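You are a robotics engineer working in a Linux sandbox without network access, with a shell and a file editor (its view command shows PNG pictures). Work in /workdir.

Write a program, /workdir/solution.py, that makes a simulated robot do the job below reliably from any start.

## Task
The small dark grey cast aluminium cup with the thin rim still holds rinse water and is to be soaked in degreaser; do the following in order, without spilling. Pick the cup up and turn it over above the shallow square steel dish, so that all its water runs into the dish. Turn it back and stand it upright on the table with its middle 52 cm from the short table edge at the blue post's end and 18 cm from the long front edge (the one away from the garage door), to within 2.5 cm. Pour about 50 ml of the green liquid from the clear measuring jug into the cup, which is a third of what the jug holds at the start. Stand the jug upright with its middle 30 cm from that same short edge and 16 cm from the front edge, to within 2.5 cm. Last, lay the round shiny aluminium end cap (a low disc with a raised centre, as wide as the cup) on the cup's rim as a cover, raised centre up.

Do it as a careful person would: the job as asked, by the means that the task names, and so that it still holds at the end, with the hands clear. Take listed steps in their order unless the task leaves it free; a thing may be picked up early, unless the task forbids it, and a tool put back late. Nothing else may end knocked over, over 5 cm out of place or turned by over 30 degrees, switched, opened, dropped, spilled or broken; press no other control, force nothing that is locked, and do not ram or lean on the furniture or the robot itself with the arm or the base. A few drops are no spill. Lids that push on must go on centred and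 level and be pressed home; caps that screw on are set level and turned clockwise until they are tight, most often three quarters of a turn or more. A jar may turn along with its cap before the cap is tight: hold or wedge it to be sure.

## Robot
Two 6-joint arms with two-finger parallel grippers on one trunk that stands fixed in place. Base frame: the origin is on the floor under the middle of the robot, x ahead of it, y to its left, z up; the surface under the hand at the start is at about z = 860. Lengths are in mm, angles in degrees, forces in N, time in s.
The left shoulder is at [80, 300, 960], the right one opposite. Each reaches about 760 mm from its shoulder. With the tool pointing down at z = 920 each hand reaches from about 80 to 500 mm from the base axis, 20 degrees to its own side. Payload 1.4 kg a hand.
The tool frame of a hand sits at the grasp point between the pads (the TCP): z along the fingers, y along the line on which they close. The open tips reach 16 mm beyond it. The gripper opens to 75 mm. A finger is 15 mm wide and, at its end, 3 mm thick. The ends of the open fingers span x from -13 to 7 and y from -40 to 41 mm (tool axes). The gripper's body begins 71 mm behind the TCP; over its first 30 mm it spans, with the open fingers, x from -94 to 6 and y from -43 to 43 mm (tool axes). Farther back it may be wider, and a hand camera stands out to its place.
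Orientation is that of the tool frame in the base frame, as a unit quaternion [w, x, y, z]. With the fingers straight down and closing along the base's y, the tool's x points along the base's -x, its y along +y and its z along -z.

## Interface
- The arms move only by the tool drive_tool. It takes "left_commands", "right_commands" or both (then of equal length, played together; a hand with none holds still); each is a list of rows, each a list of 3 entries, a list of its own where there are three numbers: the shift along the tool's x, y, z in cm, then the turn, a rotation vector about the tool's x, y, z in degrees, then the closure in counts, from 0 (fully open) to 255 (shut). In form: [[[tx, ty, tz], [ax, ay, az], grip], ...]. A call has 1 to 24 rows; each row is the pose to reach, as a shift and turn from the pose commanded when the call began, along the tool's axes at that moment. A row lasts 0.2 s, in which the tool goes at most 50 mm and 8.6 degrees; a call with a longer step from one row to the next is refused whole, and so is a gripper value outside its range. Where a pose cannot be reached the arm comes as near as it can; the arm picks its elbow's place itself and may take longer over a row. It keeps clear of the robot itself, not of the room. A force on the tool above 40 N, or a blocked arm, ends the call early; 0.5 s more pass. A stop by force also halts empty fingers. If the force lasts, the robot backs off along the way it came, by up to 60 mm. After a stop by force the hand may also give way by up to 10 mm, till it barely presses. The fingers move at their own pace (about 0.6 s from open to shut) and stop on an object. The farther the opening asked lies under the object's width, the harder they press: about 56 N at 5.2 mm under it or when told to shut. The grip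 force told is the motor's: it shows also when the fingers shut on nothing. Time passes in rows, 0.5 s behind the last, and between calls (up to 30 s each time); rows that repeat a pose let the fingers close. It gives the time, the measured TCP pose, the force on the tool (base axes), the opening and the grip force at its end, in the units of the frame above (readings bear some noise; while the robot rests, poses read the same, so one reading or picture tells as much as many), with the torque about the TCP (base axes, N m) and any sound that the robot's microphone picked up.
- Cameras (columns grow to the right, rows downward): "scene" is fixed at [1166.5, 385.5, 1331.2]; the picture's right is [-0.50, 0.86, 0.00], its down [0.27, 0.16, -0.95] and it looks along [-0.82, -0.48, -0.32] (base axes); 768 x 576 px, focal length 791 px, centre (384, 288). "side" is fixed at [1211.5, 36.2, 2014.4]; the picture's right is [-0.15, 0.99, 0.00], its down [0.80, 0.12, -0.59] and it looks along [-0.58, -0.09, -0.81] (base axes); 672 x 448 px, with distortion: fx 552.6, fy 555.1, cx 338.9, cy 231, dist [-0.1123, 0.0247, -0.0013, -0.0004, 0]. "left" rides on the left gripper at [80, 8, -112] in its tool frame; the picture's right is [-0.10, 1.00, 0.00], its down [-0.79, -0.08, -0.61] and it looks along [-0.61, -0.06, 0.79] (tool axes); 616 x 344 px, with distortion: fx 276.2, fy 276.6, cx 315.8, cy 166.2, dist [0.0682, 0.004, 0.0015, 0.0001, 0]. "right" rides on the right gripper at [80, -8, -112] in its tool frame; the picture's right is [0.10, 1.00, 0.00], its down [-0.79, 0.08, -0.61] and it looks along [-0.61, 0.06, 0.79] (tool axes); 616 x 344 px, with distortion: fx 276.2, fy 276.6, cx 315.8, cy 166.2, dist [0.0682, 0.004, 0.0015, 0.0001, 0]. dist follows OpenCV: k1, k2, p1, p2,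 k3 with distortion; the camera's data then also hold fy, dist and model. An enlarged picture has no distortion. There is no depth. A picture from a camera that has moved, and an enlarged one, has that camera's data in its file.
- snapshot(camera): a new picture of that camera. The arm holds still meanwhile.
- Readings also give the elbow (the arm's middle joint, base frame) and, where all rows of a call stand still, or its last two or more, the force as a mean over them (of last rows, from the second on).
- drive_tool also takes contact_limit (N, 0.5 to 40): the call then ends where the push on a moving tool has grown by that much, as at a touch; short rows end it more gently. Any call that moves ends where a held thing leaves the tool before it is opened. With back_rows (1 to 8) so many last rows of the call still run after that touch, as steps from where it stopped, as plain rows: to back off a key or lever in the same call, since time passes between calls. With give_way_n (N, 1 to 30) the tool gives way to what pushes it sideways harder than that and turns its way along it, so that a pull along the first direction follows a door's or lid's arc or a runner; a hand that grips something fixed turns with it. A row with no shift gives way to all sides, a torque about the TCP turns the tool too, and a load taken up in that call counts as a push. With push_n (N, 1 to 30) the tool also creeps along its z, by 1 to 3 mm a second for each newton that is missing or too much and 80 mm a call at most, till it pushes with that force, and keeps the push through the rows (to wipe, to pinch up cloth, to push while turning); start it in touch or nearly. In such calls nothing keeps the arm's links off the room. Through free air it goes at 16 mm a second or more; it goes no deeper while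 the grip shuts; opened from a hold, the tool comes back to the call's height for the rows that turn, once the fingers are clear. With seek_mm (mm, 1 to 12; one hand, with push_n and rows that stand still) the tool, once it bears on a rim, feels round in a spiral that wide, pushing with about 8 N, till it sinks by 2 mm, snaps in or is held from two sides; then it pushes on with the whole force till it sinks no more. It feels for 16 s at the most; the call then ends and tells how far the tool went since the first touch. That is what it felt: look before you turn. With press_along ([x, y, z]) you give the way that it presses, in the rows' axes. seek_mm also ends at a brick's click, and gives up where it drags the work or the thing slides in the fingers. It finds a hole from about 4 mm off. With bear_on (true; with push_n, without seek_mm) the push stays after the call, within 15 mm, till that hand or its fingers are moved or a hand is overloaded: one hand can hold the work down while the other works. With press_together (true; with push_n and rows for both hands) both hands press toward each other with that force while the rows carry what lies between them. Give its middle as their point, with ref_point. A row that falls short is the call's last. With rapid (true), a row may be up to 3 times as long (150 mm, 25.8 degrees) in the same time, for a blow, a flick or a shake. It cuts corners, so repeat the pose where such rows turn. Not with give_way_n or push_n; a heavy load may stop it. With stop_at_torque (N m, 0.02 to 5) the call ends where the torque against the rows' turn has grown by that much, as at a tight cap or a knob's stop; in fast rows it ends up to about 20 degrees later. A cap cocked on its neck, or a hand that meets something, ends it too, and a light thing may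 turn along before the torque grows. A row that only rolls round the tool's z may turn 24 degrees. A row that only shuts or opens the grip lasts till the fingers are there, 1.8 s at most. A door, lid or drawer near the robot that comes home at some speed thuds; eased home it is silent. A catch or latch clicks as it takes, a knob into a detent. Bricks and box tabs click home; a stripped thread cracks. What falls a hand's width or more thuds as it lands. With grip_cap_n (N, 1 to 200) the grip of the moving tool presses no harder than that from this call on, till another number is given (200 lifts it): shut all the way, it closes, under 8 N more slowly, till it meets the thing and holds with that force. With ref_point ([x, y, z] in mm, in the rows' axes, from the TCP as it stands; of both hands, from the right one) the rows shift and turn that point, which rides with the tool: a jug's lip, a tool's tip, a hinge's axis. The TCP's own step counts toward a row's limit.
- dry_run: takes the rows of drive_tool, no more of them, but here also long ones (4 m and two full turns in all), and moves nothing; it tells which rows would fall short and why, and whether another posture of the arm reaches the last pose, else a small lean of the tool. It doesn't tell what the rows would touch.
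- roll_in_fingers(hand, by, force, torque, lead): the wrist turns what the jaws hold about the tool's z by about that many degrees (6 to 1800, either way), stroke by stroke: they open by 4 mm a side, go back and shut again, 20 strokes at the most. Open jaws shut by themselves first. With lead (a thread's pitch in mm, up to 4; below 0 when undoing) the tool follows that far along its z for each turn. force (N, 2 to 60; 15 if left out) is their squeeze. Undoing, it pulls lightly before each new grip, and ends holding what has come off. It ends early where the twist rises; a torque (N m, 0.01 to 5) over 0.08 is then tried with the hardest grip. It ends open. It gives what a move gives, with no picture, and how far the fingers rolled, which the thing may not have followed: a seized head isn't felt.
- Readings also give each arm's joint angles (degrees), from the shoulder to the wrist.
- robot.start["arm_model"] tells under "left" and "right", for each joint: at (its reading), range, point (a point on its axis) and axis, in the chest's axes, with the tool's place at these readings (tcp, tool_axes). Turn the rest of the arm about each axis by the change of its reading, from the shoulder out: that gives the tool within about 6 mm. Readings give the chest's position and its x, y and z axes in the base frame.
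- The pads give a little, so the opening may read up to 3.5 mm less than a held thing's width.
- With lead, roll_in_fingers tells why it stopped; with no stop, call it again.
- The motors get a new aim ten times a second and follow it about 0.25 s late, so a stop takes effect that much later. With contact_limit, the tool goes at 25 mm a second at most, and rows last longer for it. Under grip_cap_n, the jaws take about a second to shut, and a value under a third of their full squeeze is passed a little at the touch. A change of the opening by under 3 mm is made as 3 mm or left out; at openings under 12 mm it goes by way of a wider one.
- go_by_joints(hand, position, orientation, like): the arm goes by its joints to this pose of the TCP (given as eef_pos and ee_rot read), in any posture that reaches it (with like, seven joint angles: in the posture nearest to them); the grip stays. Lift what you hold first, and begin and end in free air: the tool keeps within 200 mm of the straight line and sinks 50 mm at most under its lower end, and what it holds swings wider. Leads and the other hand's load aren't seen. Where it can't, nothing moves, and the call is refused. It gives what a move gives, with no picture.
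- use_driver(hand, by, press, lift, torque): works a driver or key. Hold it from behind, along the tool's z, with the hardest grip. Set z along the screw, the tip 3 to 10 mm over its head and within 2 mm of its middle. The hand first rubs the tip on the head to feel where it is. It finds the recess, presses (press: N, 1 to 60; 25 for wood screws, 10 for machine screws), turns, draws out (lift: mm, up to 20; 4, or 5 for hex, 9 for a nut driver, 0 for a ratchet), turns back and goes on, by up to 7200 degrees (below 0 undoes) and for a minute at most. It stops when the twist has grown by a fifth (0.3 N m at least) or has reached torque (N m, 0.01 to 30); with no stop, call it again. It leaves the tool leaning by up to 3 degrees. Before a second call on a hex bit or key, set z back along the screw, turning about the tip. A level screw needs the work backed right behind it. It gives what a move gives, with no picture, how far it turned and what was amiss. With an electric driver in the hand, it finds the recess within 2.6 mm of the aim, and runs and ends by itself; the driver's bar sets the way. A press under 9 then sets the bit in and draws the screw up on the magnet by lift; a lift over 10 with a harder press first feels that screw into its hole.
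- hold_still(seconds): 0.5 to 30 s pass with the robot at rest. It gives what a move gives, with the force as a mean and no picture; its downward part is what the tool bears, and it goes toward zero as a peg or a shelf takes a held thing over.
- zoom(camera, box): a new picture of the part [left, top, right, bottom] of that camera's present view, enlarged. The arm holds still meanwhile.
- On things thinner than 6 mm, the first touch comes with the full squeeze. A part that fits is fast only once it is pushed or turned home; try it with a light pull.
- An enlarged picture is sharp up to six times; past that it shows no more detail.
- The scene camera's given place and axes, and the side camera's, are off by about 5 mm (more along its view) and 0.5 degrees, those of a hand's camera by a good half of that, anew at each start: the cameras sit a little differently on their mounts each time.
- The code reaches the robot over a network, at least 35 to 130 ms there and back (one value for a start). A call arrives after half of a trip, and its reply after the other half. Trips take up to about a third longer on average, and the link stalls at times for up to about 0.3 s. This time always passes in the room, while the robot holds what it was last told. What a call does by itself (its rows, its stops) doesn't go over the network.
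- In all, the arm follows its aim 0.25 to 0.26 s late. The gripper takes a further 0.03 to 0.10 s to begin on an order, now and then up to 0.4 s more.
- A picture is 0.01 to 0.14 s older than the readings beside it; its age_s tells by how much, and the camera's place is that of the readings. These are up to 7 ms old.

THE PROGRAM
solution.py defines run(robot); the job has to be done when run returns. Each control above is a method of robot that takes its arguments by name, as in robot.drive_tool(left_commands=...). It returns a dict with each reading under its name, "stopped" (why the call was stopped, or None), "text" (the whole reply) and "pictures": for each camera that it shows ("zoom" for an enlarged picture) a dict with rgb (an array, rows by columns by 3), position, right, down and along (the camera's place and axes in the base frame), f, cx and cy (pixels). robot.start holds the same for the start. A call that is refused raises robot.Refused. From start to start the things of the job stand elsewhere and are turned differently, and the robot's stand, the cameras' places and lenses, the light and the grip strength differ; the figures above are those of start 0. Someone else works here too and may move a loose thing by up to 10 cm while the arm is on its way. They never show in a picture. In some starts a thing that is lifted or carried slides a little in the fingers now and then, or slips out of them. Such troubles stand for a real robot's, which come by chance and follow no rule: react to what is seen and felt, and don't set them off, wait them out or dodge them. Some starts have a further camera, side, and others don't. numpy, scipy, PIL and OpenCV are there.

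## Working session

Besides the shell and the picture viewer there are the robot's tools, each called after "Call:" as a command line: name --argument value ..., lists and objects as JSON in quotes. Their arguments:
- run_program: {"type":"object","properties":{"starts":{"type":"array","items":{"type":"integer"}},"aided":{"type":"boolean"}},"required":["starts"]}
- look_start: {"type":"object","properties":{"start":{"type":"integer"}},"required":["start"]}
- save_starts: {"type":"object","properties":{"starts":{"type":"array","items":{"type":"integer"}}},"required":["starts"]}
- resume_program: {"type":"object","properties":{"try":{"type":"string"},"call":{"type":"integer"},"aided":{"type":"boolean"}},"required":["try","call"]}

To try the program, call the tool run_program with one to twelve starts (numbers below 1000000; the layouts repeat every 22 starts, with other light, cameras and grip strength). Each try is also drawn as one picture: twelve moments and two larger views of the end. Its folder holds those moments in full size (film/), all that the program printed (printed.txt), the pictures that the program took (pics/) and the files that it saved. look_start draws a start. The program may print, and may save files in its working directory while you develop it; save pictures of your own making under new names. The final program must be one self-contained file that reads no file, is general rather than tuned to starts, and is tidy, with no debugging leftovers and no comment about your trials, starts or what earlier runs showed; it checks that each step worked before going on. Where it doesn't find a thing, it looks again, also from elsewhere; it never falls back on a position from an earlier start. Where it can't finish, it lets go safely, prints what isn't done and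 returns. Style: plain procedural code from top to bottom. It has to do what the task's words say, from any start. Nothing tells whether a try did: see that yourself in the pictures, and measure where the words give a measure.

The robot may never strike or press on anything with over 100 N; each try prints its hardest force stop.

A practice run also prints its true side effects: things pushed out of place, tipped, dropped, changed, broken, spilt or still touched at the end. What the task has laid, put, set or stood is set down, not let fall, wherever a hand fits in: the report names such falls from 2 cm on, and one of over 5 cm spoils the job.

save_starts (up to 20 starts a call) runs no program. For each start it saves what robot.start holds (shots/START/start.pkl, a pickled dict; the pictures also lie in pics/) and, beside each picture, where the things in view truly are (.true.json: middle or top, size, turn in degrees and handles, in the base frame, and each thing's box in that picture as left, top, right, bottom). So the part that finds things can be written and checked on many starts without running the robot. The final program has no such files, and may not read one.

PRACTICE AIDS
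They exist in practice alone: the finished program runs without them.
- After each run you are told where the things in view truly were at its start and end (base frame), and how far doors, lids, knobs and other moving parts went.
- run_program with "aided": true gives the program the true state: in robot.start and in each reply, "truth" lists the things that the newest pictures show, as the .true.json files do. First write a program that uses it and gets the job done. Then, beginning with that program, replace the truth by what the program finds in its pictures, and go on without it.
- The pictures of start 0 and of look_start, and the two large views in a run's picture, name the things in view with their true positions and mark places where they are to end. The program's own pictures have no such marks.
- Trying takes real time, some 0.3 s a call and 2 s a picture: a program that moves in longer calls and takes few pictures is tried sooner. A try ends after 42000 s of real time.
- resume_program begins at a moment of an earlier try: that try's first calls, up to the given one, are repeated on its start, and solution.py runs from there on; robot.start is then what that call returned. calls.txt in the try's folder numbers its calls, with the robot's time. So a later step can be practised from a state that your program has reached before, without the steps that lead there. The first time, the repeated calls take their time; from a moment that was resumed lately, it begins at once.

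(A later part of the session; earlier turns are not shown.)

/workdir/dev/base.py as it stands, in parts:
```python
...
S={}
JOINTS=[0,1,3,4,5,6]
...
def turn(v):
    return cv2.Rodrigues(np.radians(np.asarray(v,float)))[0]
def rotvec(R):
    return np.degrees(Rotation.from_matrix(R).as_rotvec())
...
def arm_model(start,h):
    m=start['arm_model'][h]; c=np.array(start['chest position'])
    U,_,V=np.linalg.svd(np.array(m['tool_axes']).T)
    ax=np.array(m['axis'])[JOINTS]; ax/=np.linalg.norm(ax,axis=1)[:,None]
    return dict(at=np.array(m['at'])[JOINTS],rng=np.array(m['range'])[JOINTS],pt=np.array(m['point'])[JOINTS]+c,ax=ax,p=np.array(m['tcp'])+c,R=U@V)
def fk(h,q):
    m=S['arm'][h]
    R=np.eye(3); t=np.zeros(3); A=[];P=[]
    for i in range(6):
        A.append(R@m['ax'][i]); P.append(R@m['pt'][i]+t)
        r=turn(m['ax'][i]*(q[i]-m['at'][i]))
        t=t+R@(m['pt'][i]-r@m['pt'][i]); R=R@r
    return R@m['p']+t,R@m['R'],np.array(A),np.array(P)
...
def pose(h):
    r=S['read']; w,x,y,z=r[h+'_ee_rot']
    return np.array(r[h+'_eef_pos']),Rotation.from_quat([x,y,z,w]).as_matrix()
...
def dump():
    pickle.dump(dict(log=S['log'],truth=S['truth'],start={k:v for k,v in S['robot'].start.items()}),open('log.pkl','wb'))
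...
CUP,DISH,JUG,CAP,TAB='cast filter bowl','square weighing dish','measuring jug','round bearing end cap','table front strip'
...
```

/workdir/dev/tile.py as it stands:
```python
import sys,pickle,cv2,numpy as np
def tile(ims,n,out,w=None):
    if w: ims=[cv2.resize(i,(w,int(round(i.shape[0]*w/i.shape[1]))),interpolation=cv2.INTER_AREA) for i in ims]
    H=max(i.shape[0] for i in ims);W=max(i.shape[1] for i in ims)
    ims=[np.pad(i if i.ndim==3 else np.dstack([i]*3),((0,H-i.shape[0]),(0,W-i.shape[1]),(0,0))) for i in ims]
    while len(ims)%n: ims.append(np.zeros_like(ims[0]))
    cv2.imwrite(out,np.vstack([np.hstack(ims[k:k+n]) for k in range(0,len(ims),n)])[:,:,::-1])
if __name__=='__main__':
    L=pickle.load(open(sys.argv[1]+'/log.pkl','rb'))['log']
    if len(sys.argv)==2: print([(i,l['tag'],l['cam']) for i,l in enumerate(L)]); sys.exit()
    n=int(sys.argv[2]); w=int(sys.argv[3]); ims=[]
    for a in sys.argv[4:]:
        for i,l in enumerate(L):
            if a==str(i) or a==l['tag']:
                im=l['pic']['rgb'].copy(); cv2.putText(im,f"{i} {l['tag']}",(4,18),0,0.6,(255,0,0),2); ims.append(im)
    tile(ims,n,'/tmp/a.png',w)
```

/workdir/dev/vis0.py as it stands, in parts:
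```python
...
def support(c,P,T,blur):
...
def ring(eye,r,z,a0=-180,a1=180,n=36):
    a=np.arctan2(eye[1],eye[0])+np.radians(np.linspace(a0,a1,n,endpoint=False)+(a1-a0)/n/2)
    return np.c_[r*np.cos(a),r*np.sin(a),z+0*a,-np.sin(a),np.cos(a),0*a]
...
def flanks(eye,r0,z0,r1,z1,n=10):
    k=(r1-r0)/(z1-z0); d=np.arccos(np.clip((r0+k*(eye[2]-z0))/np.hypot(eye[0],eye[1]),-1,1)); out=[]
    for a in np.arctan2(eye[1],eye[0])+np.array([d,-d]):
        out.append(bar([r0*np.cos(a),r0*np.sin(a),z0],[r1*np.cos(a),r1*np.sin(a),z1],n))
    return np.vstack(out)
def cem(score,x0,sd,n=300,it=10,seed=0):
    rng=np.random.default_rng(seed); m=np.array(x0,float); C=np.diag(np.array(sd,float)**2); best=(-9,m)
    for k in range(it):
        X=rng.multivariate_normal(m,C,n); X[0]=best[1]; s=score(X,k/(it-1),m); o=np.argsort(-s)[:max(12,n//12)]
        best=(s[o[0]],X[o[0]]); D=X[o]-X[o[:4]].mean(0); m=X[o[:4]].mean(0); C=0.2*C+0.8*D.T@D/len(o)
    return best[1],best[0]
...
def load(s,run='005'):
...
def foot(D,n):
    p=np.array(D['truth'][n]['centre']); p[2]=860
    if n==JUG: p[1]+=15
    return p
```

Call:
run_program --starts '[21,16,6]' --aided true

```text
start 21: the program ran to its end; ended at 86 s after 53 calls; force stops 0; side effects: none; picture: runs/008_start21/film.png
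truly, at the start (base frame, mm): cast filter bowl middle [426.0, -23.0, 888.0], turned 103.0 degrees; square weighing dish middle [523.0, -321.0, 866.0], turned 49.0 degrees; table front strip top [525.0, -270.0, 860.0], turned -90.0 degrees; measuring jug middle [556.0, 311.0, 932.0], turned -90.0 degrees; round bearing end cap middle [578.0, -88.0, 868.0], turned -5.0 degrees; steel spur gear middle [725.0, -405.0, 874.0], turned -90.0 degrees; set-screw shaft collar middle [700.0, -480.0, 867.0], turned -90.0 degrees; dark v-belt sheave middle [804.0, 302.0, 872.0], turned -90.0 degrees; tin with rust-guard oil middle [715.0, -595.0, 882.0], turned -90.0 degrees; scrubbing brush middle [815.0, -415.0, 877.0], turned -8.0 degrees; split coupling cover middle [810.0, 426.0, 892.0], turned -90.0 degrees; bearing inner ring middle [821.0, 163.0, 892.0], turned to 0.0 degrees (shut 0.0, open 360.0); black pillow block bearing middle [823.0, 163.0, 893.0], turned -90.0 degrees
truly, at the end (base frame, mm): cast filter bowl middle [426.0, -23.0, 888.0], turned 103.0 degrees; square weighing dish middle [523.0, -321.0, 866.0], turned 49.0 degrees; table front strip top [525.0, -270.0, 860.0], turned -90.0 degrees; measuring jug middle [556.0, 311.0, 932.0], turned -90.0 degrees; round bearing end cap middle [578.0, -88.0, 868.0], turned -5.0 degrees
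truly, parts that move: bearing inner ring turns from 0 (shut) to 360 (open) degrees: 0 at the start, 0 to 0 on the way, 0 at the end

start 16: the program ran to its end; ended at 85 s after 53 calls; force stops 0; side effects: none; picture: runs/008_start16/film.png
truly, at the start (base frame, mm): cast filter bowl middle [580.0, -137.0, 888.0], turned -56.0 degrees; square weighing dish middle [561.0, -284.0, 866.0], turned -143.0 degrees; table front strip top [625.0, -270.0, 860.0], turned -90.0 degrees; measuring jug middle [647.0, 309.0, 932.0], turned -90.0 degrees; round bearing end cap middle [703.0, -187.0, 868.0], turned 160.0 degrees; steel spur gear middle [825.0, -405.0, 874.0], turned -90.0 degrees
truly, at the end (base frame, mm): cast filter bowl middle [580.0, -137.0, 888.0], turned -56.0 degrees; square weighing dish middle [561.0, -284.0, 866.0], turned -143.0 degrees; table front strip top [625.0, -270.0, 860.0], turned -90.0 degrees; measuring jug middle [647.0, 309.0, 932.0], turned -90.0 degrees; round bearing end cap middle [703.0, -187.0, 868.0], turned 160.0 degrees; steel spur gear middle [825.0, -405.0, 874.0], turned -90.0 degrees

start 6: the program ran to its end; ended at 83 s after 53 calls; force stops 0; side effects: none; picture: runs/008_start6/film.png
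truly, at the start (base frame, mm): cast filter bowl middle [577.0, -20.0, 888.0], turned 37.0 degrees; square weighing dish middle [542.0, -175.0, 866.0], turned 97.0 degrees; table front strip top [575.0, -220.0, 860.0], turned -90.0 degrees; measuring jug middle [680.0, 357.0, 932.0], turned -90.0 degrees; round bearing end cap middle [690.0, -50.0, 868.0], turned -90.0 degrees; set-screw shaft collar middle [750.0, -430.0, 867.0], turned -90.0 degrees; steel spur gear middle [775.0, -355.0, 874.0], turned -90.0 degrees; tin with rust-guard oil middle [765.0, -545.0, 882.0], turned -90.0 degrees
truly, at the end (base frame, mm): cast filter bowl middle [577.0, -20.0, 888.0], turned 37.0 degrees; square weighing dish middle [542.0, -175.0, 866.0], turned 97.0 degrees; table front strip top [575.0, -220.0, 860.0], turned -90.0 degrees; measuring jug middle [680.0, 357.0, 932.0], turned -90.0 degrees; round bearing end cap middle [690.0, -50.0, 868.0], turned -90.0 degrees; steel spur gear middle [775.0, -355.0, 874.0], turned -90.0 degrees
```

```bash
cd /workdir/dev && cat > piv2.py <<'E'
from vis0 import *
from aik import solve
from scipy.optimize import least_squares
def cup(eye): return np.vstack([ring(eye,31,54.7,n=40),ring(eye,28,55,n=40),flanks(eye,31,12,31,54,12),ring(eye,24,0.3,-50,50,8)])
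ALL={}
for s in (21,16,6):
    D=load(s,'008'); rows=[]
    for i,l in enumerate(D['log']):
        if l['tag']=='z':
            c=l['c']; f=foot(D,CUP)
            def score(X,t,m):
                L=cup(c['position']-m); return support(c,X[:,None]+L[:,:3],L[:,3:],3 if t<0.4 else 1.2).mean(1)
            x,sc=cem(score,f,[8,8,7],1500,14)
            S['read']=l['read']; p,R=pose('right'); Rt=turn(l['w'])@R
            cam=R.T@(l['pic']['position']-p); e=f-x
            pt=e-(Rt-R)@cam; q=np.array(l['read']['right_joint angles'])[JOINTS]
            print(s,'q',q.round().astype(int),round(sc,2),'w',l['w'].round(1),'tool',(R.T@l['w']).round(1),D['log'][i-1]['sd'].max().round(1),'cam',e.round(),'tcp',pt.round())
            rows.append(dict(q=q,p=p,R=R,w=l['w'],e=e,cam=cam,sc=sc,sd=D['log'][i-1]['sd']))
    ALL[s]=rows
pickle.dump(ALL,open('/tmp/roll.pkl','wb'))
E
python piv2.py
```

```text
21 q [ 37 -15 130  16  90   0] 0.73 w [-2.9  1.1 -0.2] tool [ 1.3  2.6 -1.1] 0.2 cam [ 6. -4. -6.] tcp [  6.  -5. -13.]
21 q [ 29 -17 134  13  84  49] 0.78 w [-2.8  1.4  0. ] tool [ 2.8  1.  -1. ] 0.1 cam [  6.   0. -10.] tcp [  5.  -1. -14.]
21 q [ 26 -21 145   7  82 103] 0.74 w [-2.5  1.6 -0.1] tool [ 2.4 -1.6 -0.8] 0.4 cam [ 10.   5. -14.] tcp [  7.   1. -16.]
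21 q [ 28 -18 136  12  83  50] 0.77 w [-2.7  1.4 -0.1] tool [ 2.8  0.8 -0.9] 0.1 cam [ 7. -0. -9.] tcp [  6.  -2. -14.]
21 q [ 37 -16 131  15  90   0] 0.74 w [-2.8  1.  -0.2] tool [ 1.2  2.5 -1.1] 0.2 cam [ 6. -4. -6.] tcp [  6.  -5. -13.]
21 q [ 46 -17 135  13  97 -49] 0.65 w [-3.2  0.7 -0.3] tool [-1.1  2.7 -1.4] 0.1 cam [ 6. -3. -3.] tcp [  6.  -6. -11.]
21 q [  48  -21  144    7   98 -103] 0.44 w [0.3 0.6 0.2] tool [-0.1 -0.6  0.3] 0.2 cam [ 11.  -5. -18.] tcp [ 10.  -4. -17.]
21 q [ 37 -16 131  15  90   0] 0.73 w [-3.   1.  -0.3] tool [ 1.3  2.6 -1.2] 0.2 cam [ 4. -3. -6.] tcp [  5.  -4. -12.]
21 q [ 17  -4 118  28  54 -38] 0.73 w [-2.4  1.5  0. ] tool [-0.3  2.8  0.4] 0.1 cam [ 2. -1. -5.] tcp [  1.  -1. -11.]
21 q [  20  -12  130   23   56 -105] 0.73 w [-1.9  1.3 -1. ] tool [-2.   1.2  1. ] 0.2 cam [  2.   3. -11.] tcp [  3.   1. -15.]
21 q [ 60  -6 125  20 131  37] 0.77 w [-3.5 -0.3 -0.1] tool [ 2.1  0.2 -2.8] 0.2 cam [ 8. -8. -8.] tcp [ 8. -8. -9.]
21 q [ 58 -13 137  14 130 104] 0.75 w [-3.5 -0.   0.1] tool [ 1.  -1.6 -2.9] 0.2 cam [  7.  -3. -15.] tcp [  7.  -5. -12.]
21 q [37  7 93 50 90  0] 0.76 w [-3.1  0.9  0.4] tool [ 1.5  2.6 -1.3] 0.2 cam [ 6. -0. -6.] tcp [  4.  -3. -12.]
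21 q [ 30   2 103  46  86  73] 0.66 w [-2.9  1.7  0.4] tool [ 3.2 -0.3 -1. ] 0.4 cam [  6.   1. -12.] tcp [  4.  -2. -14.]
16 q [ 17   3 113  14  90   0] 0.79 w [-0.2  2.  -1.4] tool [0.8 2.  1.2] 0.2 cam [-2.  3. -6.] tcp [ -2.  -0. -11.]
16 q [ 11   3 118  10  85  51] 0.73 w [-0.1  2.2 -1. ] tool [2.  0.9 1.1] 0.3 cam [ 2.  7. -2.] tcp [ 1.  5. -7.]
16 q [ 10   0 128   3  84 104] 0.66 w [ 0.1  1.8 -1.1] tool [ 1.5 -1.   1.1] 0.2 cam [13.  3. -5.] tcp [ 9.  1. -8.]
16 q [ 11   2 119  10  85  51] 0.73 w [ 0.1  2.2 -1.4] tool [2.1 0.7 1.5] 0.3 cam [ 4.  6. -2.] tcp [ 2.  3. -7.]
16 q [ 17   3 114  12  90   0] 0.8 w [-0.2  2.1 -2. ] tool [1.2 2.1 1.6] 0.2 cam [-2.  6. -6.] tcp [ -1.   1. -11.]
16 q [ 24   3 118  10  95 -50] 0.78 w [-0.5  2.  -1.5] tool [-1.1  2.1  1. ] 0.1 cam [-1. -2. -9.] tcp [  0.  -5. -13.]
16 q [  25    0  128    2   96 -105] 0.8 w [-0.8  1.9 -1.6] tool [-2.4  0.5  0.9] 0.2 cam [  6.  -5. -11.] tcp [  5.  -7. -13.]
16 q [ 18   3 114  13  90   0] 0.81 w [-0.3  1.9 -1.2] tool [0.7 1.9 1. ] 0.2 cam [-3.  5. -7.] tcp [ -2.   2. -11.]
16 q [  2  14  99  27  57 -33] 0.76 w [-0.3  3.  -0.9] tool [-0.6  2.2  2.1] 0.1 cam [-5.  3. -5.] tcp [ -4.   2. -10.]
16 q [   4    6  114   19   58 -101] 0.73 w [-0.2  2.7 -1.7] tool [-1.9  0.8  2.5] 0.2 cam [ -0.  -5. -13.] tcp [  1.  -5. -14.]
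16 q [ 35  11 108  18 127  32] 0.69 w [-0.7  1.2 -1.1] tool [ 1.5  1.  -0.2] 0.2 cam [ 3.  2. -7.] tcp [ 3. -1. -9.]
16 q [ 33   5 122   9 126 100] 0.73 w [-0.7  1.2 -0.8] tool [ 1.4 -0.8 -0.3] 0.2 cam [ 8.  4. -4.] tcp [ 6.  2. -5.]
16 q [18 28 66 56 90  0] 0.75 w [-0.8  2.  -1.3] tool [0.9 2.1 1. ] 0.1 cam [-1.  6. -6.] tcp [ -1.   3. -10.]
16 q [11 21 80 50 87 74] 0.65 w [-0.6  2.1 -1.3] tool [ 2.2 -0.2  1.2] 0.3 cam [10.  7. -6.] tcp [ 5.  4. -9.]
6 q [ 28  12 102  15  90   0] 0.78 w [ 1.6 -0.6  0.1] tool [-0.8 -1.3  0.8] 0.2 cam [-7. -0. -6.] tcp [-7.  0. -2.]
6 q [ 23  12 107  11  86  51] 0.57 w [ 3.3 -2.9 -3.4] tool [-2.4 -3.7  3.4] 0.2 cam [-15.  17. -10.] tcp [-13.  10.  -3.]
6 q [ 22   9 118   3  85 105] 0.74 w [1.4 0.1 0.1] tool [-0.2  1.1  0.9] 0.2 cam [-0.  4.  9.] tcp [-1.  7.  8.]
6 q [ 23  11 108  10  86  52] 0.58 w [ 3.2 -2.6 -4.5] tool [-1.8 -4.2  4.1] 0.2 cam [-16.  19.  -7.] tcp [-14.  10.  -1.]
6 q [ 28  12 104  14  90   0] 0.76 w [ 1.7 -0.7  0.1] tool [-0.8 -1.4  0.8] 0.2 cam [-8.  0. -6.] tcp [-8.  1. -2.]
6 q [ 34  12 108  11  94 -51] 0.74 w [ 1.8 -0.5  0.2] tool [ 0.4 -1.6  0.8] 0.1 cam [-5. -8. -7.] tcp [-6. -7. -2.]
6 q [  35    9  119    3   95 -105] 0.68 w [ 1.9 -0.4  0.1] tool [ 1.6 -0.6  1.1] 0.3 cam [ 1. -9. -4.] tcp [ 2. -6. -1.]
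6 q [ 29  12 103  14  90   0] 0.76 w [ 1.7 -0.6  0.5] tool [-1.1 -1.4  0.6] 0.1 cam [-9.  0. -5.] tcp [-10.   2.  -2.]
6 q [ 14  22  88  28  58 -32] 0.75 w [ 1.5 -0.7 -0.1] tool [-0.1 -1.6  0.2] 0.1 cam [-10.  -3.  -5.] tcp [-10.  -3.  -1.]
6 q [ 17  15 104  20  59 -99] 0.73 w [ 1.6 -0.5 -0.1] tool [ 1.4 -0.7  0.4] 0.2 cam [ -1. -11.  -3.] tcp [ -0. -10.   1.]
6 q [ 44  20  97  18 126  30] 0.67 w [ 1.8 -0.4  0.2] tool [-1.2 -0.3  1.3] 0.2 cam [-7.  3. -6.] tcp [-7.  3. -4.]
6 q [ 42  14 112   9 124  98] 0.77 w [1.6 0.1 0.3] tool [-0.3  1.2  1.1] 0.2 cam [-2.  8.  5.] tcp [-1. 10.  3.]
6 q [29 41 43 65 90  0] 0.75 w [ 1.8 -0.4  0. ] tool [-1.2 -1.2  0.7] 0.2 cam [-7.  1. -7.] tcp [-7.  3. -4.]
6 q [23 32 64 55 88 75] 0.67 w [ 1.6 -0.6 -0.4] tool [-1.5  0.5  0.9] 0.4 cam [-3.  6.  2.] tcp [-2.  8.  2.]
```

```bash
cd /workdir/dev && cat > piv3.py <<'E'
from vis0 import *
from aik import solve
from scipy.optimize import least_squares
ALL=pickle.load(open('/tmp/roll.pkl','rb'))
np.set_printoptions(suppress=True,linewidth=200)
for s,rows in ALL.items():
    D=pickle.load(open(f'/workdir/runs/008_start{s}/log.pkl','rb')); S['arm']['right']=arm_model(D['start'],'right')
    rows=[r for r in rows if r['sc']>0.6]
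    for mode in ('joint','joint+base','joint+tilt+base'):
        def res(x,full=False):
            out=[]
            for r in rows:
                p0,R0,_,_=fk('right',r['q']); p1,R1,_,_=fk('right',r['q']+x[:6])
                T=turn(x[15:18]); p1=T@(p1-[60,-300,900])+[60,-300,900]; R1=T@R1
                w=rotvec(R1@turn(x[9:12])@R0.T); e=p1+R1@(r['cam']+x[6:9])-p0-R0@r['cam']+x[12:15]
                out.append(np.r_[(w-r['w'])/0.25,(e-r['e'])/1.2])
            if full: return np.array(out)
            return np.r_[np.ravel(out),x[:6]/3,x[6:9]/4,x[9:12]/0.3,x[12:15]/(0.01 if mode=='joint' else 5),x[15:]/(2 if 'tilt' in mode else 0.001)]
        f=least_squares(res,np.zeros(18)); o=res(f.x,True)
        print(s,mode,'dq',f.x[:6].round(1),'mount',f.x[6:9].round(1),f.x[9:12].round(1),'base',f.x[12:15].round(1),f.x[15:].round(1),'rms deg',(o[:,:3].std(0)*.25).round(2),'mm',(np.sqrt((o[:,3:]**2).mean(0))*1.2).round(1))
    print('fk-read',np.array([fk('right',r['q'])[0]-r['p'] for r in rows]).round().tolist())
E
python piv3.py
```

```text
21 joint dq [-0.2  1.4 -0.8  2.   1.3 -1.2] mount [-0.1  0.2  7.2] [-0.1  0.1 -0. ] base [ 0. -0.  0.] [ 0. -0. -0.] rms deg [0.17 0.27 0.25] mm [1.1 1.6 1.2]
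21 joint+base dq [ 0.5  0.4  1.   1.2  1.7 -0.7] mount [0.1 0.6 3.8] [ 0.   0.1 -0. ] base [8.4 0.8 1.9] [-0. -0.  0.] rms deg [0.13 0.17 0.26] mm [1.1 1.  1. ]
21 joint+tilt+base dq [ 0.4  0.9  1.   1.1  1.5 -0.5] mount [0.1 0.5 4.1] [ 0.1  0.2 -0. ] base [9.2 0.3 2. ] [ 0.1 -0.6  0.2] rms deg [0.13 0.13 0.25] mm [1.1 1.1 0.9]
fk-read [[-0.0, 0.0, 1.0], [0.0, 0.0, 1.0], [-0.0, 0.0, -0.0], [0.0, -0.0, -0.0], [-0.0, 0.0, -0.0], [0.0, -0.0, -0.0], [0.0, -0.0, 0.0], [0.0, 0.0, 0.0], [-0.0, 0.0, 0.0], [0.0, -0.0, 0.0], [-0.0, -0.0, 0.0], [0.0, -0.0, 0.0], [0.0, 0.0, 0.0]]
16 joint dq [-0.1  1.4 -1.2  1.9  0.8  1.1] mount [3.1 3.7 3.3] [-0.1  0.1 -0. ] base [ 0. -0.  0.] [-0.  0. -0.] rms deg [0.08 0.14 0.25] mm [1.5 1.2 1.1]
16 joint+base dq [0.1 0.7 0.2 1.2 0.9 1.3] mount [3.2 3.6 1.9] [-0.1  0.1 -0. ] base [5.1 0.  1.9] [-0. -0.  0.] rms deg [0.07 0.13 0.25] mm [1.3 1.  1.1]
16 joint+tilt+base dq [0.1 0.6 0.2 1.2 0.7 1.4] mount [3.2 3.5 2. ] [-0.   0.1 -0. ] base [ 4.8 -0.5  2.1] [-0.3  0.1  0. ] rms deg [0.08 0.13 0.25] mm [1.2 1.  1.1]
fk-read [[-0.0, -0.0, -0.0], [0.0, 0.0, -0.0], [-0.0, 0.0, 0.0], [-0.0, 1.0, 0.0], [-0.0, 0.0, -0.0], [-0.0, -0.0, -1.0], [0.0, 1.0, -0.0], [-0.0, 0.0, 0.0], [-0.0, 0.0, -0.0], [-0.0, -0.0, -0.0], [-0.0, -0.0, -0.0], [-0.0, -0.0, -0.0], [0.0, 1.0, 1.0], [0.0, -0.0, 1.0]]
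6 joint dq [-0.3 -0.8  1.4 -1.7 -1.2  0.6] mount [ 7.6  3.7 -1.5] [ 0.1 -0.1 -0. ] base [-0. -0. -0.] [ 0. -0. -0.] rms deg [0.07 0.19 0.19] mm [1.5 1.3 1.9]
6 joint+base dq [-0.5  0.4  0.  -1.5 -1.3  0.5] mount [7.5 3.9 1. ] [ 0.1 -0.1 -0. ] base [-6.8 -2.8  2.3] [-0. -0. -0.] rms deg [0.07 0.19 0.19] mm [1.3 1.3 1.3]
6 joint+tilt+base dq [-0.4  0.3  0.  -1.5 -1.4  0.6] mount [7.4 3.9 1. ] [ 0.1 -0.1 -0. ] base [-6.9 -3.1  2.4] [-0.2 -0.  -0.2] rms deg [0.07 0.19 0.19] mm [1.3 1.3 1.2]
fk-read [[0.0, -0.0, -0.0], [0.0, 0.0, 0.0], [0.0, -0.0, -0.0], [-0.0, 0.0, -0.0], [0.0, -0.0, -1.0], [-0.0, 0.0, -1.0], [-0.0, 0.0, -1.0], [-0.0, -0.0, -1.0], [0.0, 0.0, -0.0], [-0.0, 0.0, -0.0], [0.0, 0.0, -0.0], [0.0, -0.0, -1.0]]
```

```bash
cd /workdir
python dev/tile.py runs/005_start0; python dev/tile.py runs/005_start0 3 616 nearcast nearroun nearjug grip
```

```text
[(0, 'survey', 'left'), (1, 'survey', 'right'), (2, 'survey', 'left'), (3, 'survey', 'right'), (4, 'survey', 'left'), (5, 'survey', 'right'), (6, 'survey', 'left'), (7, 'survey', 'right'), (8, 'survey', 'left'), (9, 'survey', 'right'), (10, 'fixed', 'scene'), (11, 'jug', 'scene'), (12, 'fixed', 'side'), (13, 'jug', 'side'), (14, 'nearcast', 'right'), (15, 'zcast', 'right'), (16, 'nearcast', 'right'), (17, 'zcast', 'right'), (18, 'nearroun', 'right'), (19, 'zroun', 'right'), (20, 'nearroun', 'right'), (21, 'zroun', 'right'), (22, 'nearjug', 'left'), (23, 'zjug', 'left'), (24, 'nearjug', 'left'), (25, 'zjug', 'left'), (26, 'grip', 'left'), (27, 'grip', 'right'), (28, 'grip', 'left'), (29, 'grip', 'right'), (30, 'grip', 'left'), (31, 'grip', 'right')]
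```

View /tmp/a.png

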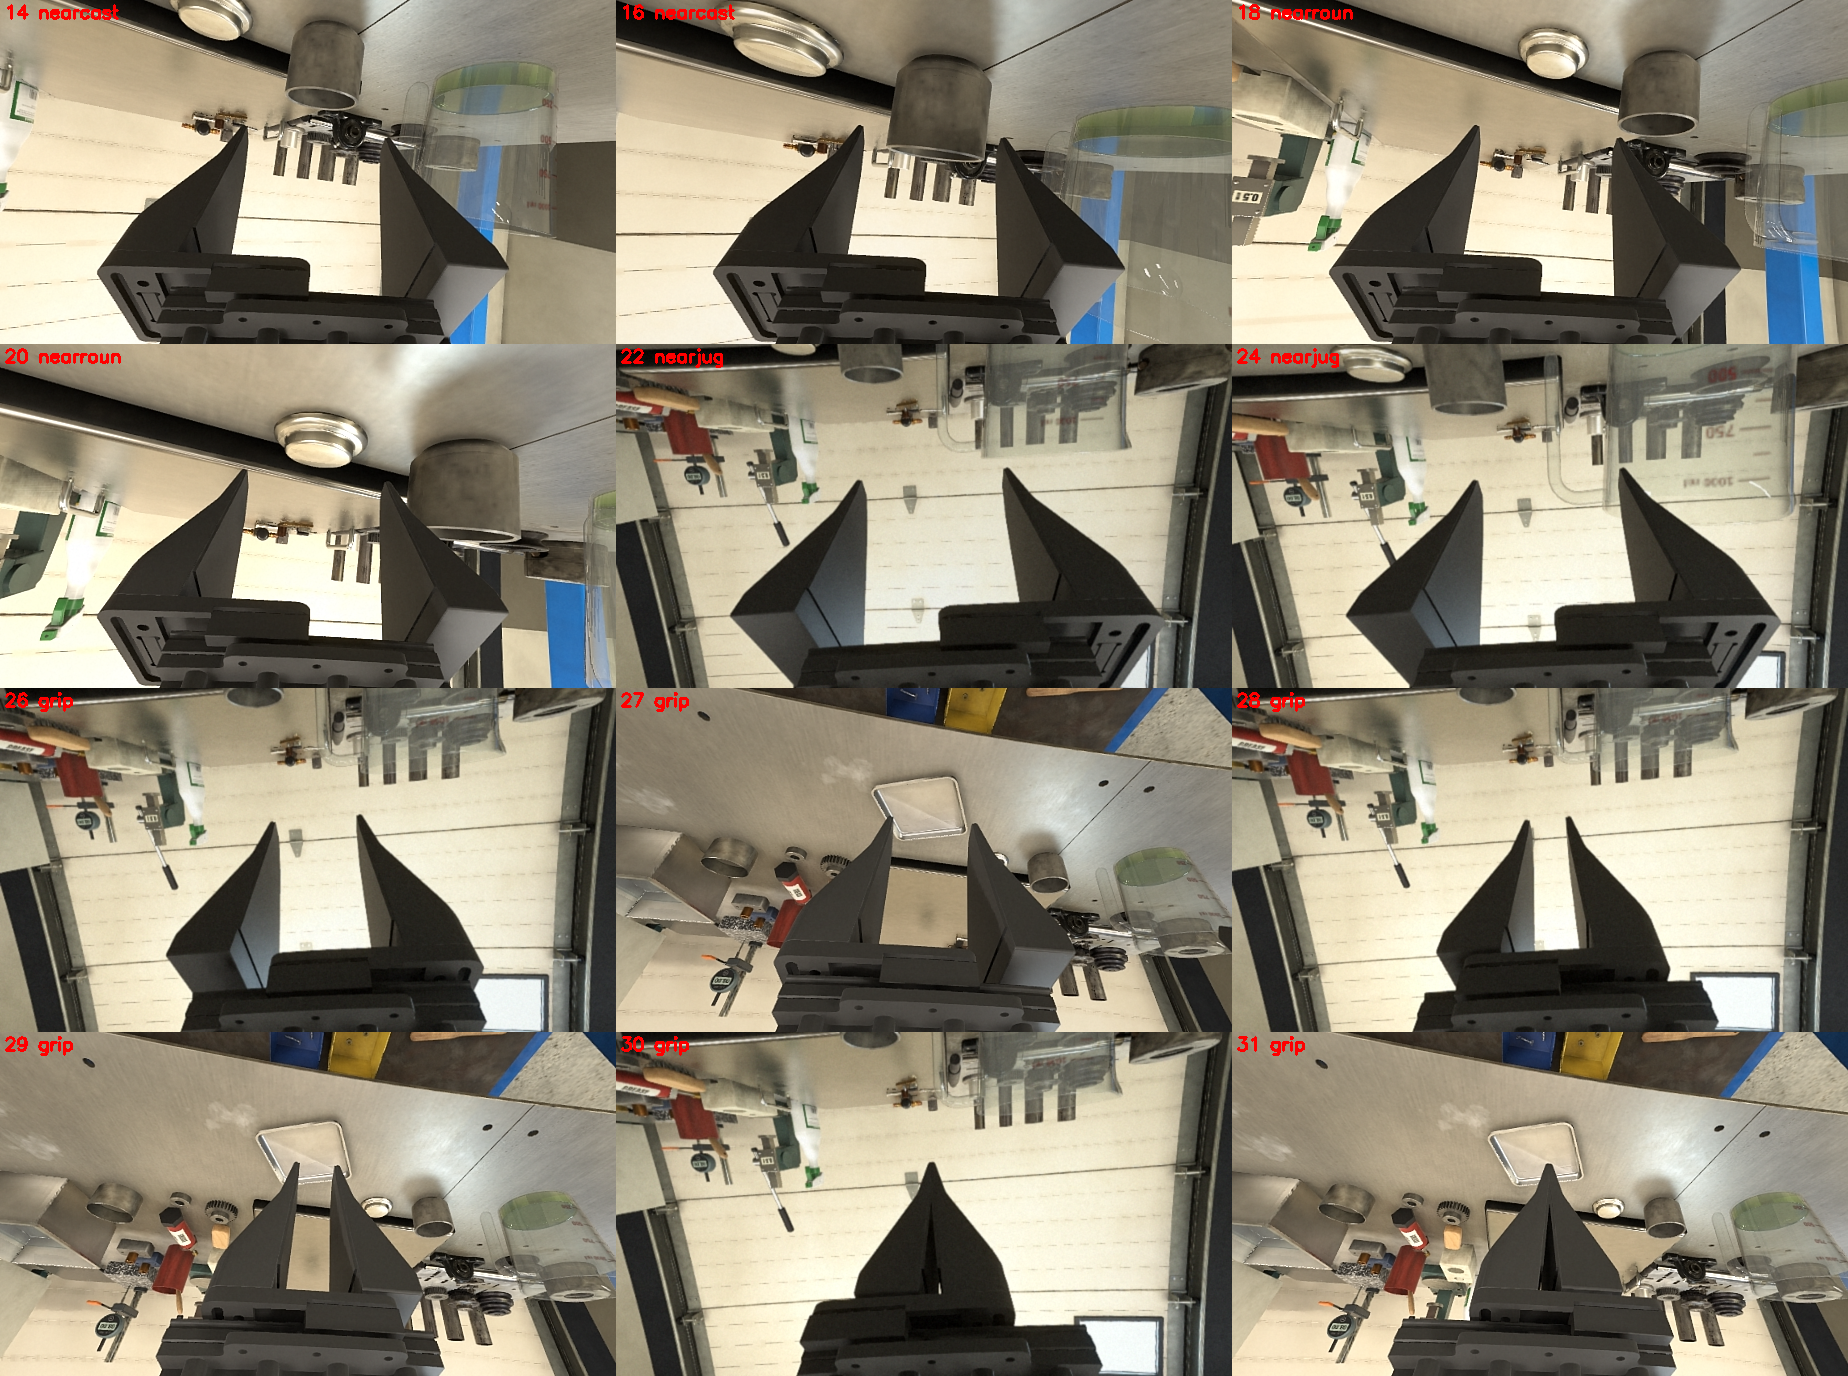

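```bash
cd /workdir/dev && python - <<'E'
from vis0 import *
np.set_printoptions(suppress=True,linewidth=200,precision=4)
D=pickle.load(open('/workdir/runs/008_start16/log.pkl','rb'))
for l in D['log'][1:7]:
    c=l['pic']; S['read']=l['read']; p,R=pose('right')
    print(l['tag'],l['box'],{k:v for k,v in c.items() if k!='rgb'},c['rgb'].shape); print('   ',R.T@(c['position']-p),R.T@c['along'],R.T@c['right'])
print(D['log'][1]['read']); print(D['start']['arm_model']['left'])
E
```

```text
roll None {'position': array([ 349.8, -219.6,  993.4]), 'right': array([-0.352 ,  0.9332, -0.0722]), 'down': array([0.0083, 0.0803, 0.9967]), 'along': array([ 0.936 ,  0.3503, -0.036 ]), 'f': 276.2, 'cx': 315.8, 'cy': 166.2, 'fy': 276.6, 'dist': array([0.0682, 0.004 , 0.0015, 0.0001, 0.    ]), 'model': 'radial', 'age_s': 0.043} (344, 616, 3)
    [  79.2362   -9.1555 -111.2276] [-0.6097  0.058   0.7906] [0.0951 0.9955 0.0003]
z [np.float64(253.14714073270068), 0, np.float64(386.6865581891519), np.float64(124.48395846722323)] {'position': array([ 349.8, -219.6,  993.4]), 'right': array([-0.352 ,  0.9332, -0.0722]), 'down': array([0.0083, 0.0803, 0.9967]), 'along': array([ 0.936 ,  0.3503, -0.036 ]), 'f': 794.1, 'cx': 297.4, 'cy': 467.0, 'age_s': 0.033} (346, 616, 3)
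    [  79.2362   -9.1555 -111.2276] [-0.6097  0.058   0.7906] [0.0951 0.9955 0.0003]
roll None {'position': array([ 346.2, -147.1, 1007.4]), 'right': array([0.274 , 0.7729, 0.5723]), 'down': array([ 0.0573, -0.6071,  0.7926]), 'along': array([ 0.96  , -0.1844, -0.2107]), 'f': 276.2, 'cx': 315.8, 'cy': 166.2, 'fy': 276.6, 'dist': array([0.0682, 0.004 , 0.0015, 0.0001, 0.    ]), 'model': 'radial', 'age_s': 0.049} (344, 616, 3)
    [  79.1656   -9.3038 -111.2575] [-0.6095  0.0575  0.7907] [0.0953 0.9954 0.001 ]
z [np.float64(252.88204871060324), np.float64(1.0795581869897717), np.float64(386.6657732569216), np.float64(134.86328273330818)] {'position': array([ 346.2, -147.1, 1007.4]), 'right': array([0.2739, 0.773 , 0.5722]), 'down': array([ 0.0573, -0.6071,  0.7926]), 'along': array([ 0.9601, -0.1844, -0.2106]), 'f': 739.0, 'cx': 299.5, 'cy': 432.1, 'age_s': 0.039} (346, 616, 3)
    [  79.1656   -9.3038 -111.2575] [-0.6096  0.0576  0.7907] [0.0955 0.9954 0.0011]
roll None {'position': array([ 385.4, -115.3, 1061.9]), 'right': array([ 0.6723, -0.0403,  0.7391]), 'down': array([-0.333 , -0.9082,  0.2533]), 'along': array([ 0.6611, -0.4165, -0.6241]), 'f': 276.2, 'cx': 315.8, 'cy': 166.2, 'fy': 276.6, 'dist': array([0.0682, 0.004 , 0.0015, 0.0001, 0.    ]), 'model': 'radial', 'age_s': 0.056} (344, 616, 3)
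    [  79.1074   -9.1539 -111.4641] [-0.6091  0.0594  0.7909] [ 0.0955  0.9954 -0.0012]
z [np.float64(252.08713482775647), 0, np.float64(386.6989500768577), np.float64(132.62359244470372)] {'position': array([ 385.4, -115.3, 1061.9]), 'right': array([ 0.6723, -0.0403,  0.7391]), 'down': array([-0.3329, -0.9082,  0.2533]), 'along': array([ 0.6611, -0.4164, -0.6241]), 'f': 745.0, 'cx': 299.5, 'cy': 438.1, 'age_s': 0.056} (346, 616, 3)
    [  79.1074   -9.1539 -111.4641] [-0.609   0.0593  0.7909] [ 0.0955  0.9954 -0.0012]
{'stopped': None, 'time_s': 12.5, 'left_eef_pos': [390.4, 303.1, 1079.2], 'left_ee_rot': [0.271, -0.001, 0.963, 0.001], 'left_contact_force': [0.7, -0.2, -0.7], 'left_ft_torque': [0.04, -0.01, 0.01], 'left_opening': 74.9, 'left_finger_force': 0.1, 'left_joint angles': [-0.6, -3.3, 0.0, 87.7, 64.2, 89.8, -0.4], 'left_elbow': [65.1, 299.9, 1223.9], 'right_eef_pos': [477.2, -170.6, 983.3], 'right_ee_rot': [0.42, -0.135, 0.895, 0.064], 'right_contact_force': [0.4, -0.3, 1.3], 'right_ft_torque': [-0.02, 0.03, 0.01], 'right_opening': 74.9, 'right_finger_force': 0.1, 'right_joint angles': [17.2, 2.9, 0.0, 113.0, 13.8, 90.0, 0.1], 'right_elbow': [92.0, -290.0, 1224.1], "right joints allow a turn about the tool's z of": [120.0, -120.0], 'chest position': [-0.1, 0.1, 960.0], 'chest axes': [[1.0, 0.0, 0.0], [0.0, 1.0, 0.0], [0.0, 0.0, 1.0]]}
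{'at': [-0.44, 26.77, 0.0, 93.2, 59.5, 90.34, -0.3], 'range': [[-148.0, 173.0], [-88.0, 118.0], [0.0, 0.0], [2.0, 175.0], [-88.0, 88.0], [2.0, 178.0], [-118.0, 118.0]], 'point': [[60.0, 300.0, -40.9], [80.0, 300.1, 0.0], [80.0, 300.1, 0.0], [198.9, 301.0, 235.7], [441.1, 302.9, 165.3], [481.3, 303.2, 91.7], [442.1, 303.1, 56.0]], 'axis': [[0.0, 0.0, -1.0], [-0.0077, 1.0, 0.0], [0.0, 0.0, 0.0], [-0.0077, 1.0, 0.0], [-0.0077, 1.0, 0.0], [0.9999, 0.0077, 0.0093], [-0.0092, -0.0061, 0.9999]], 'slides': [False, False, False, False, False, False, False], 'tcp': [399.3, 303.8, -75.4], 'tool_axes': [[-1.0, -0.0024, -0.0092], [-0.0025, 1.0, 0.006], [0.0092, 0.0061, -0.9999]]}
```

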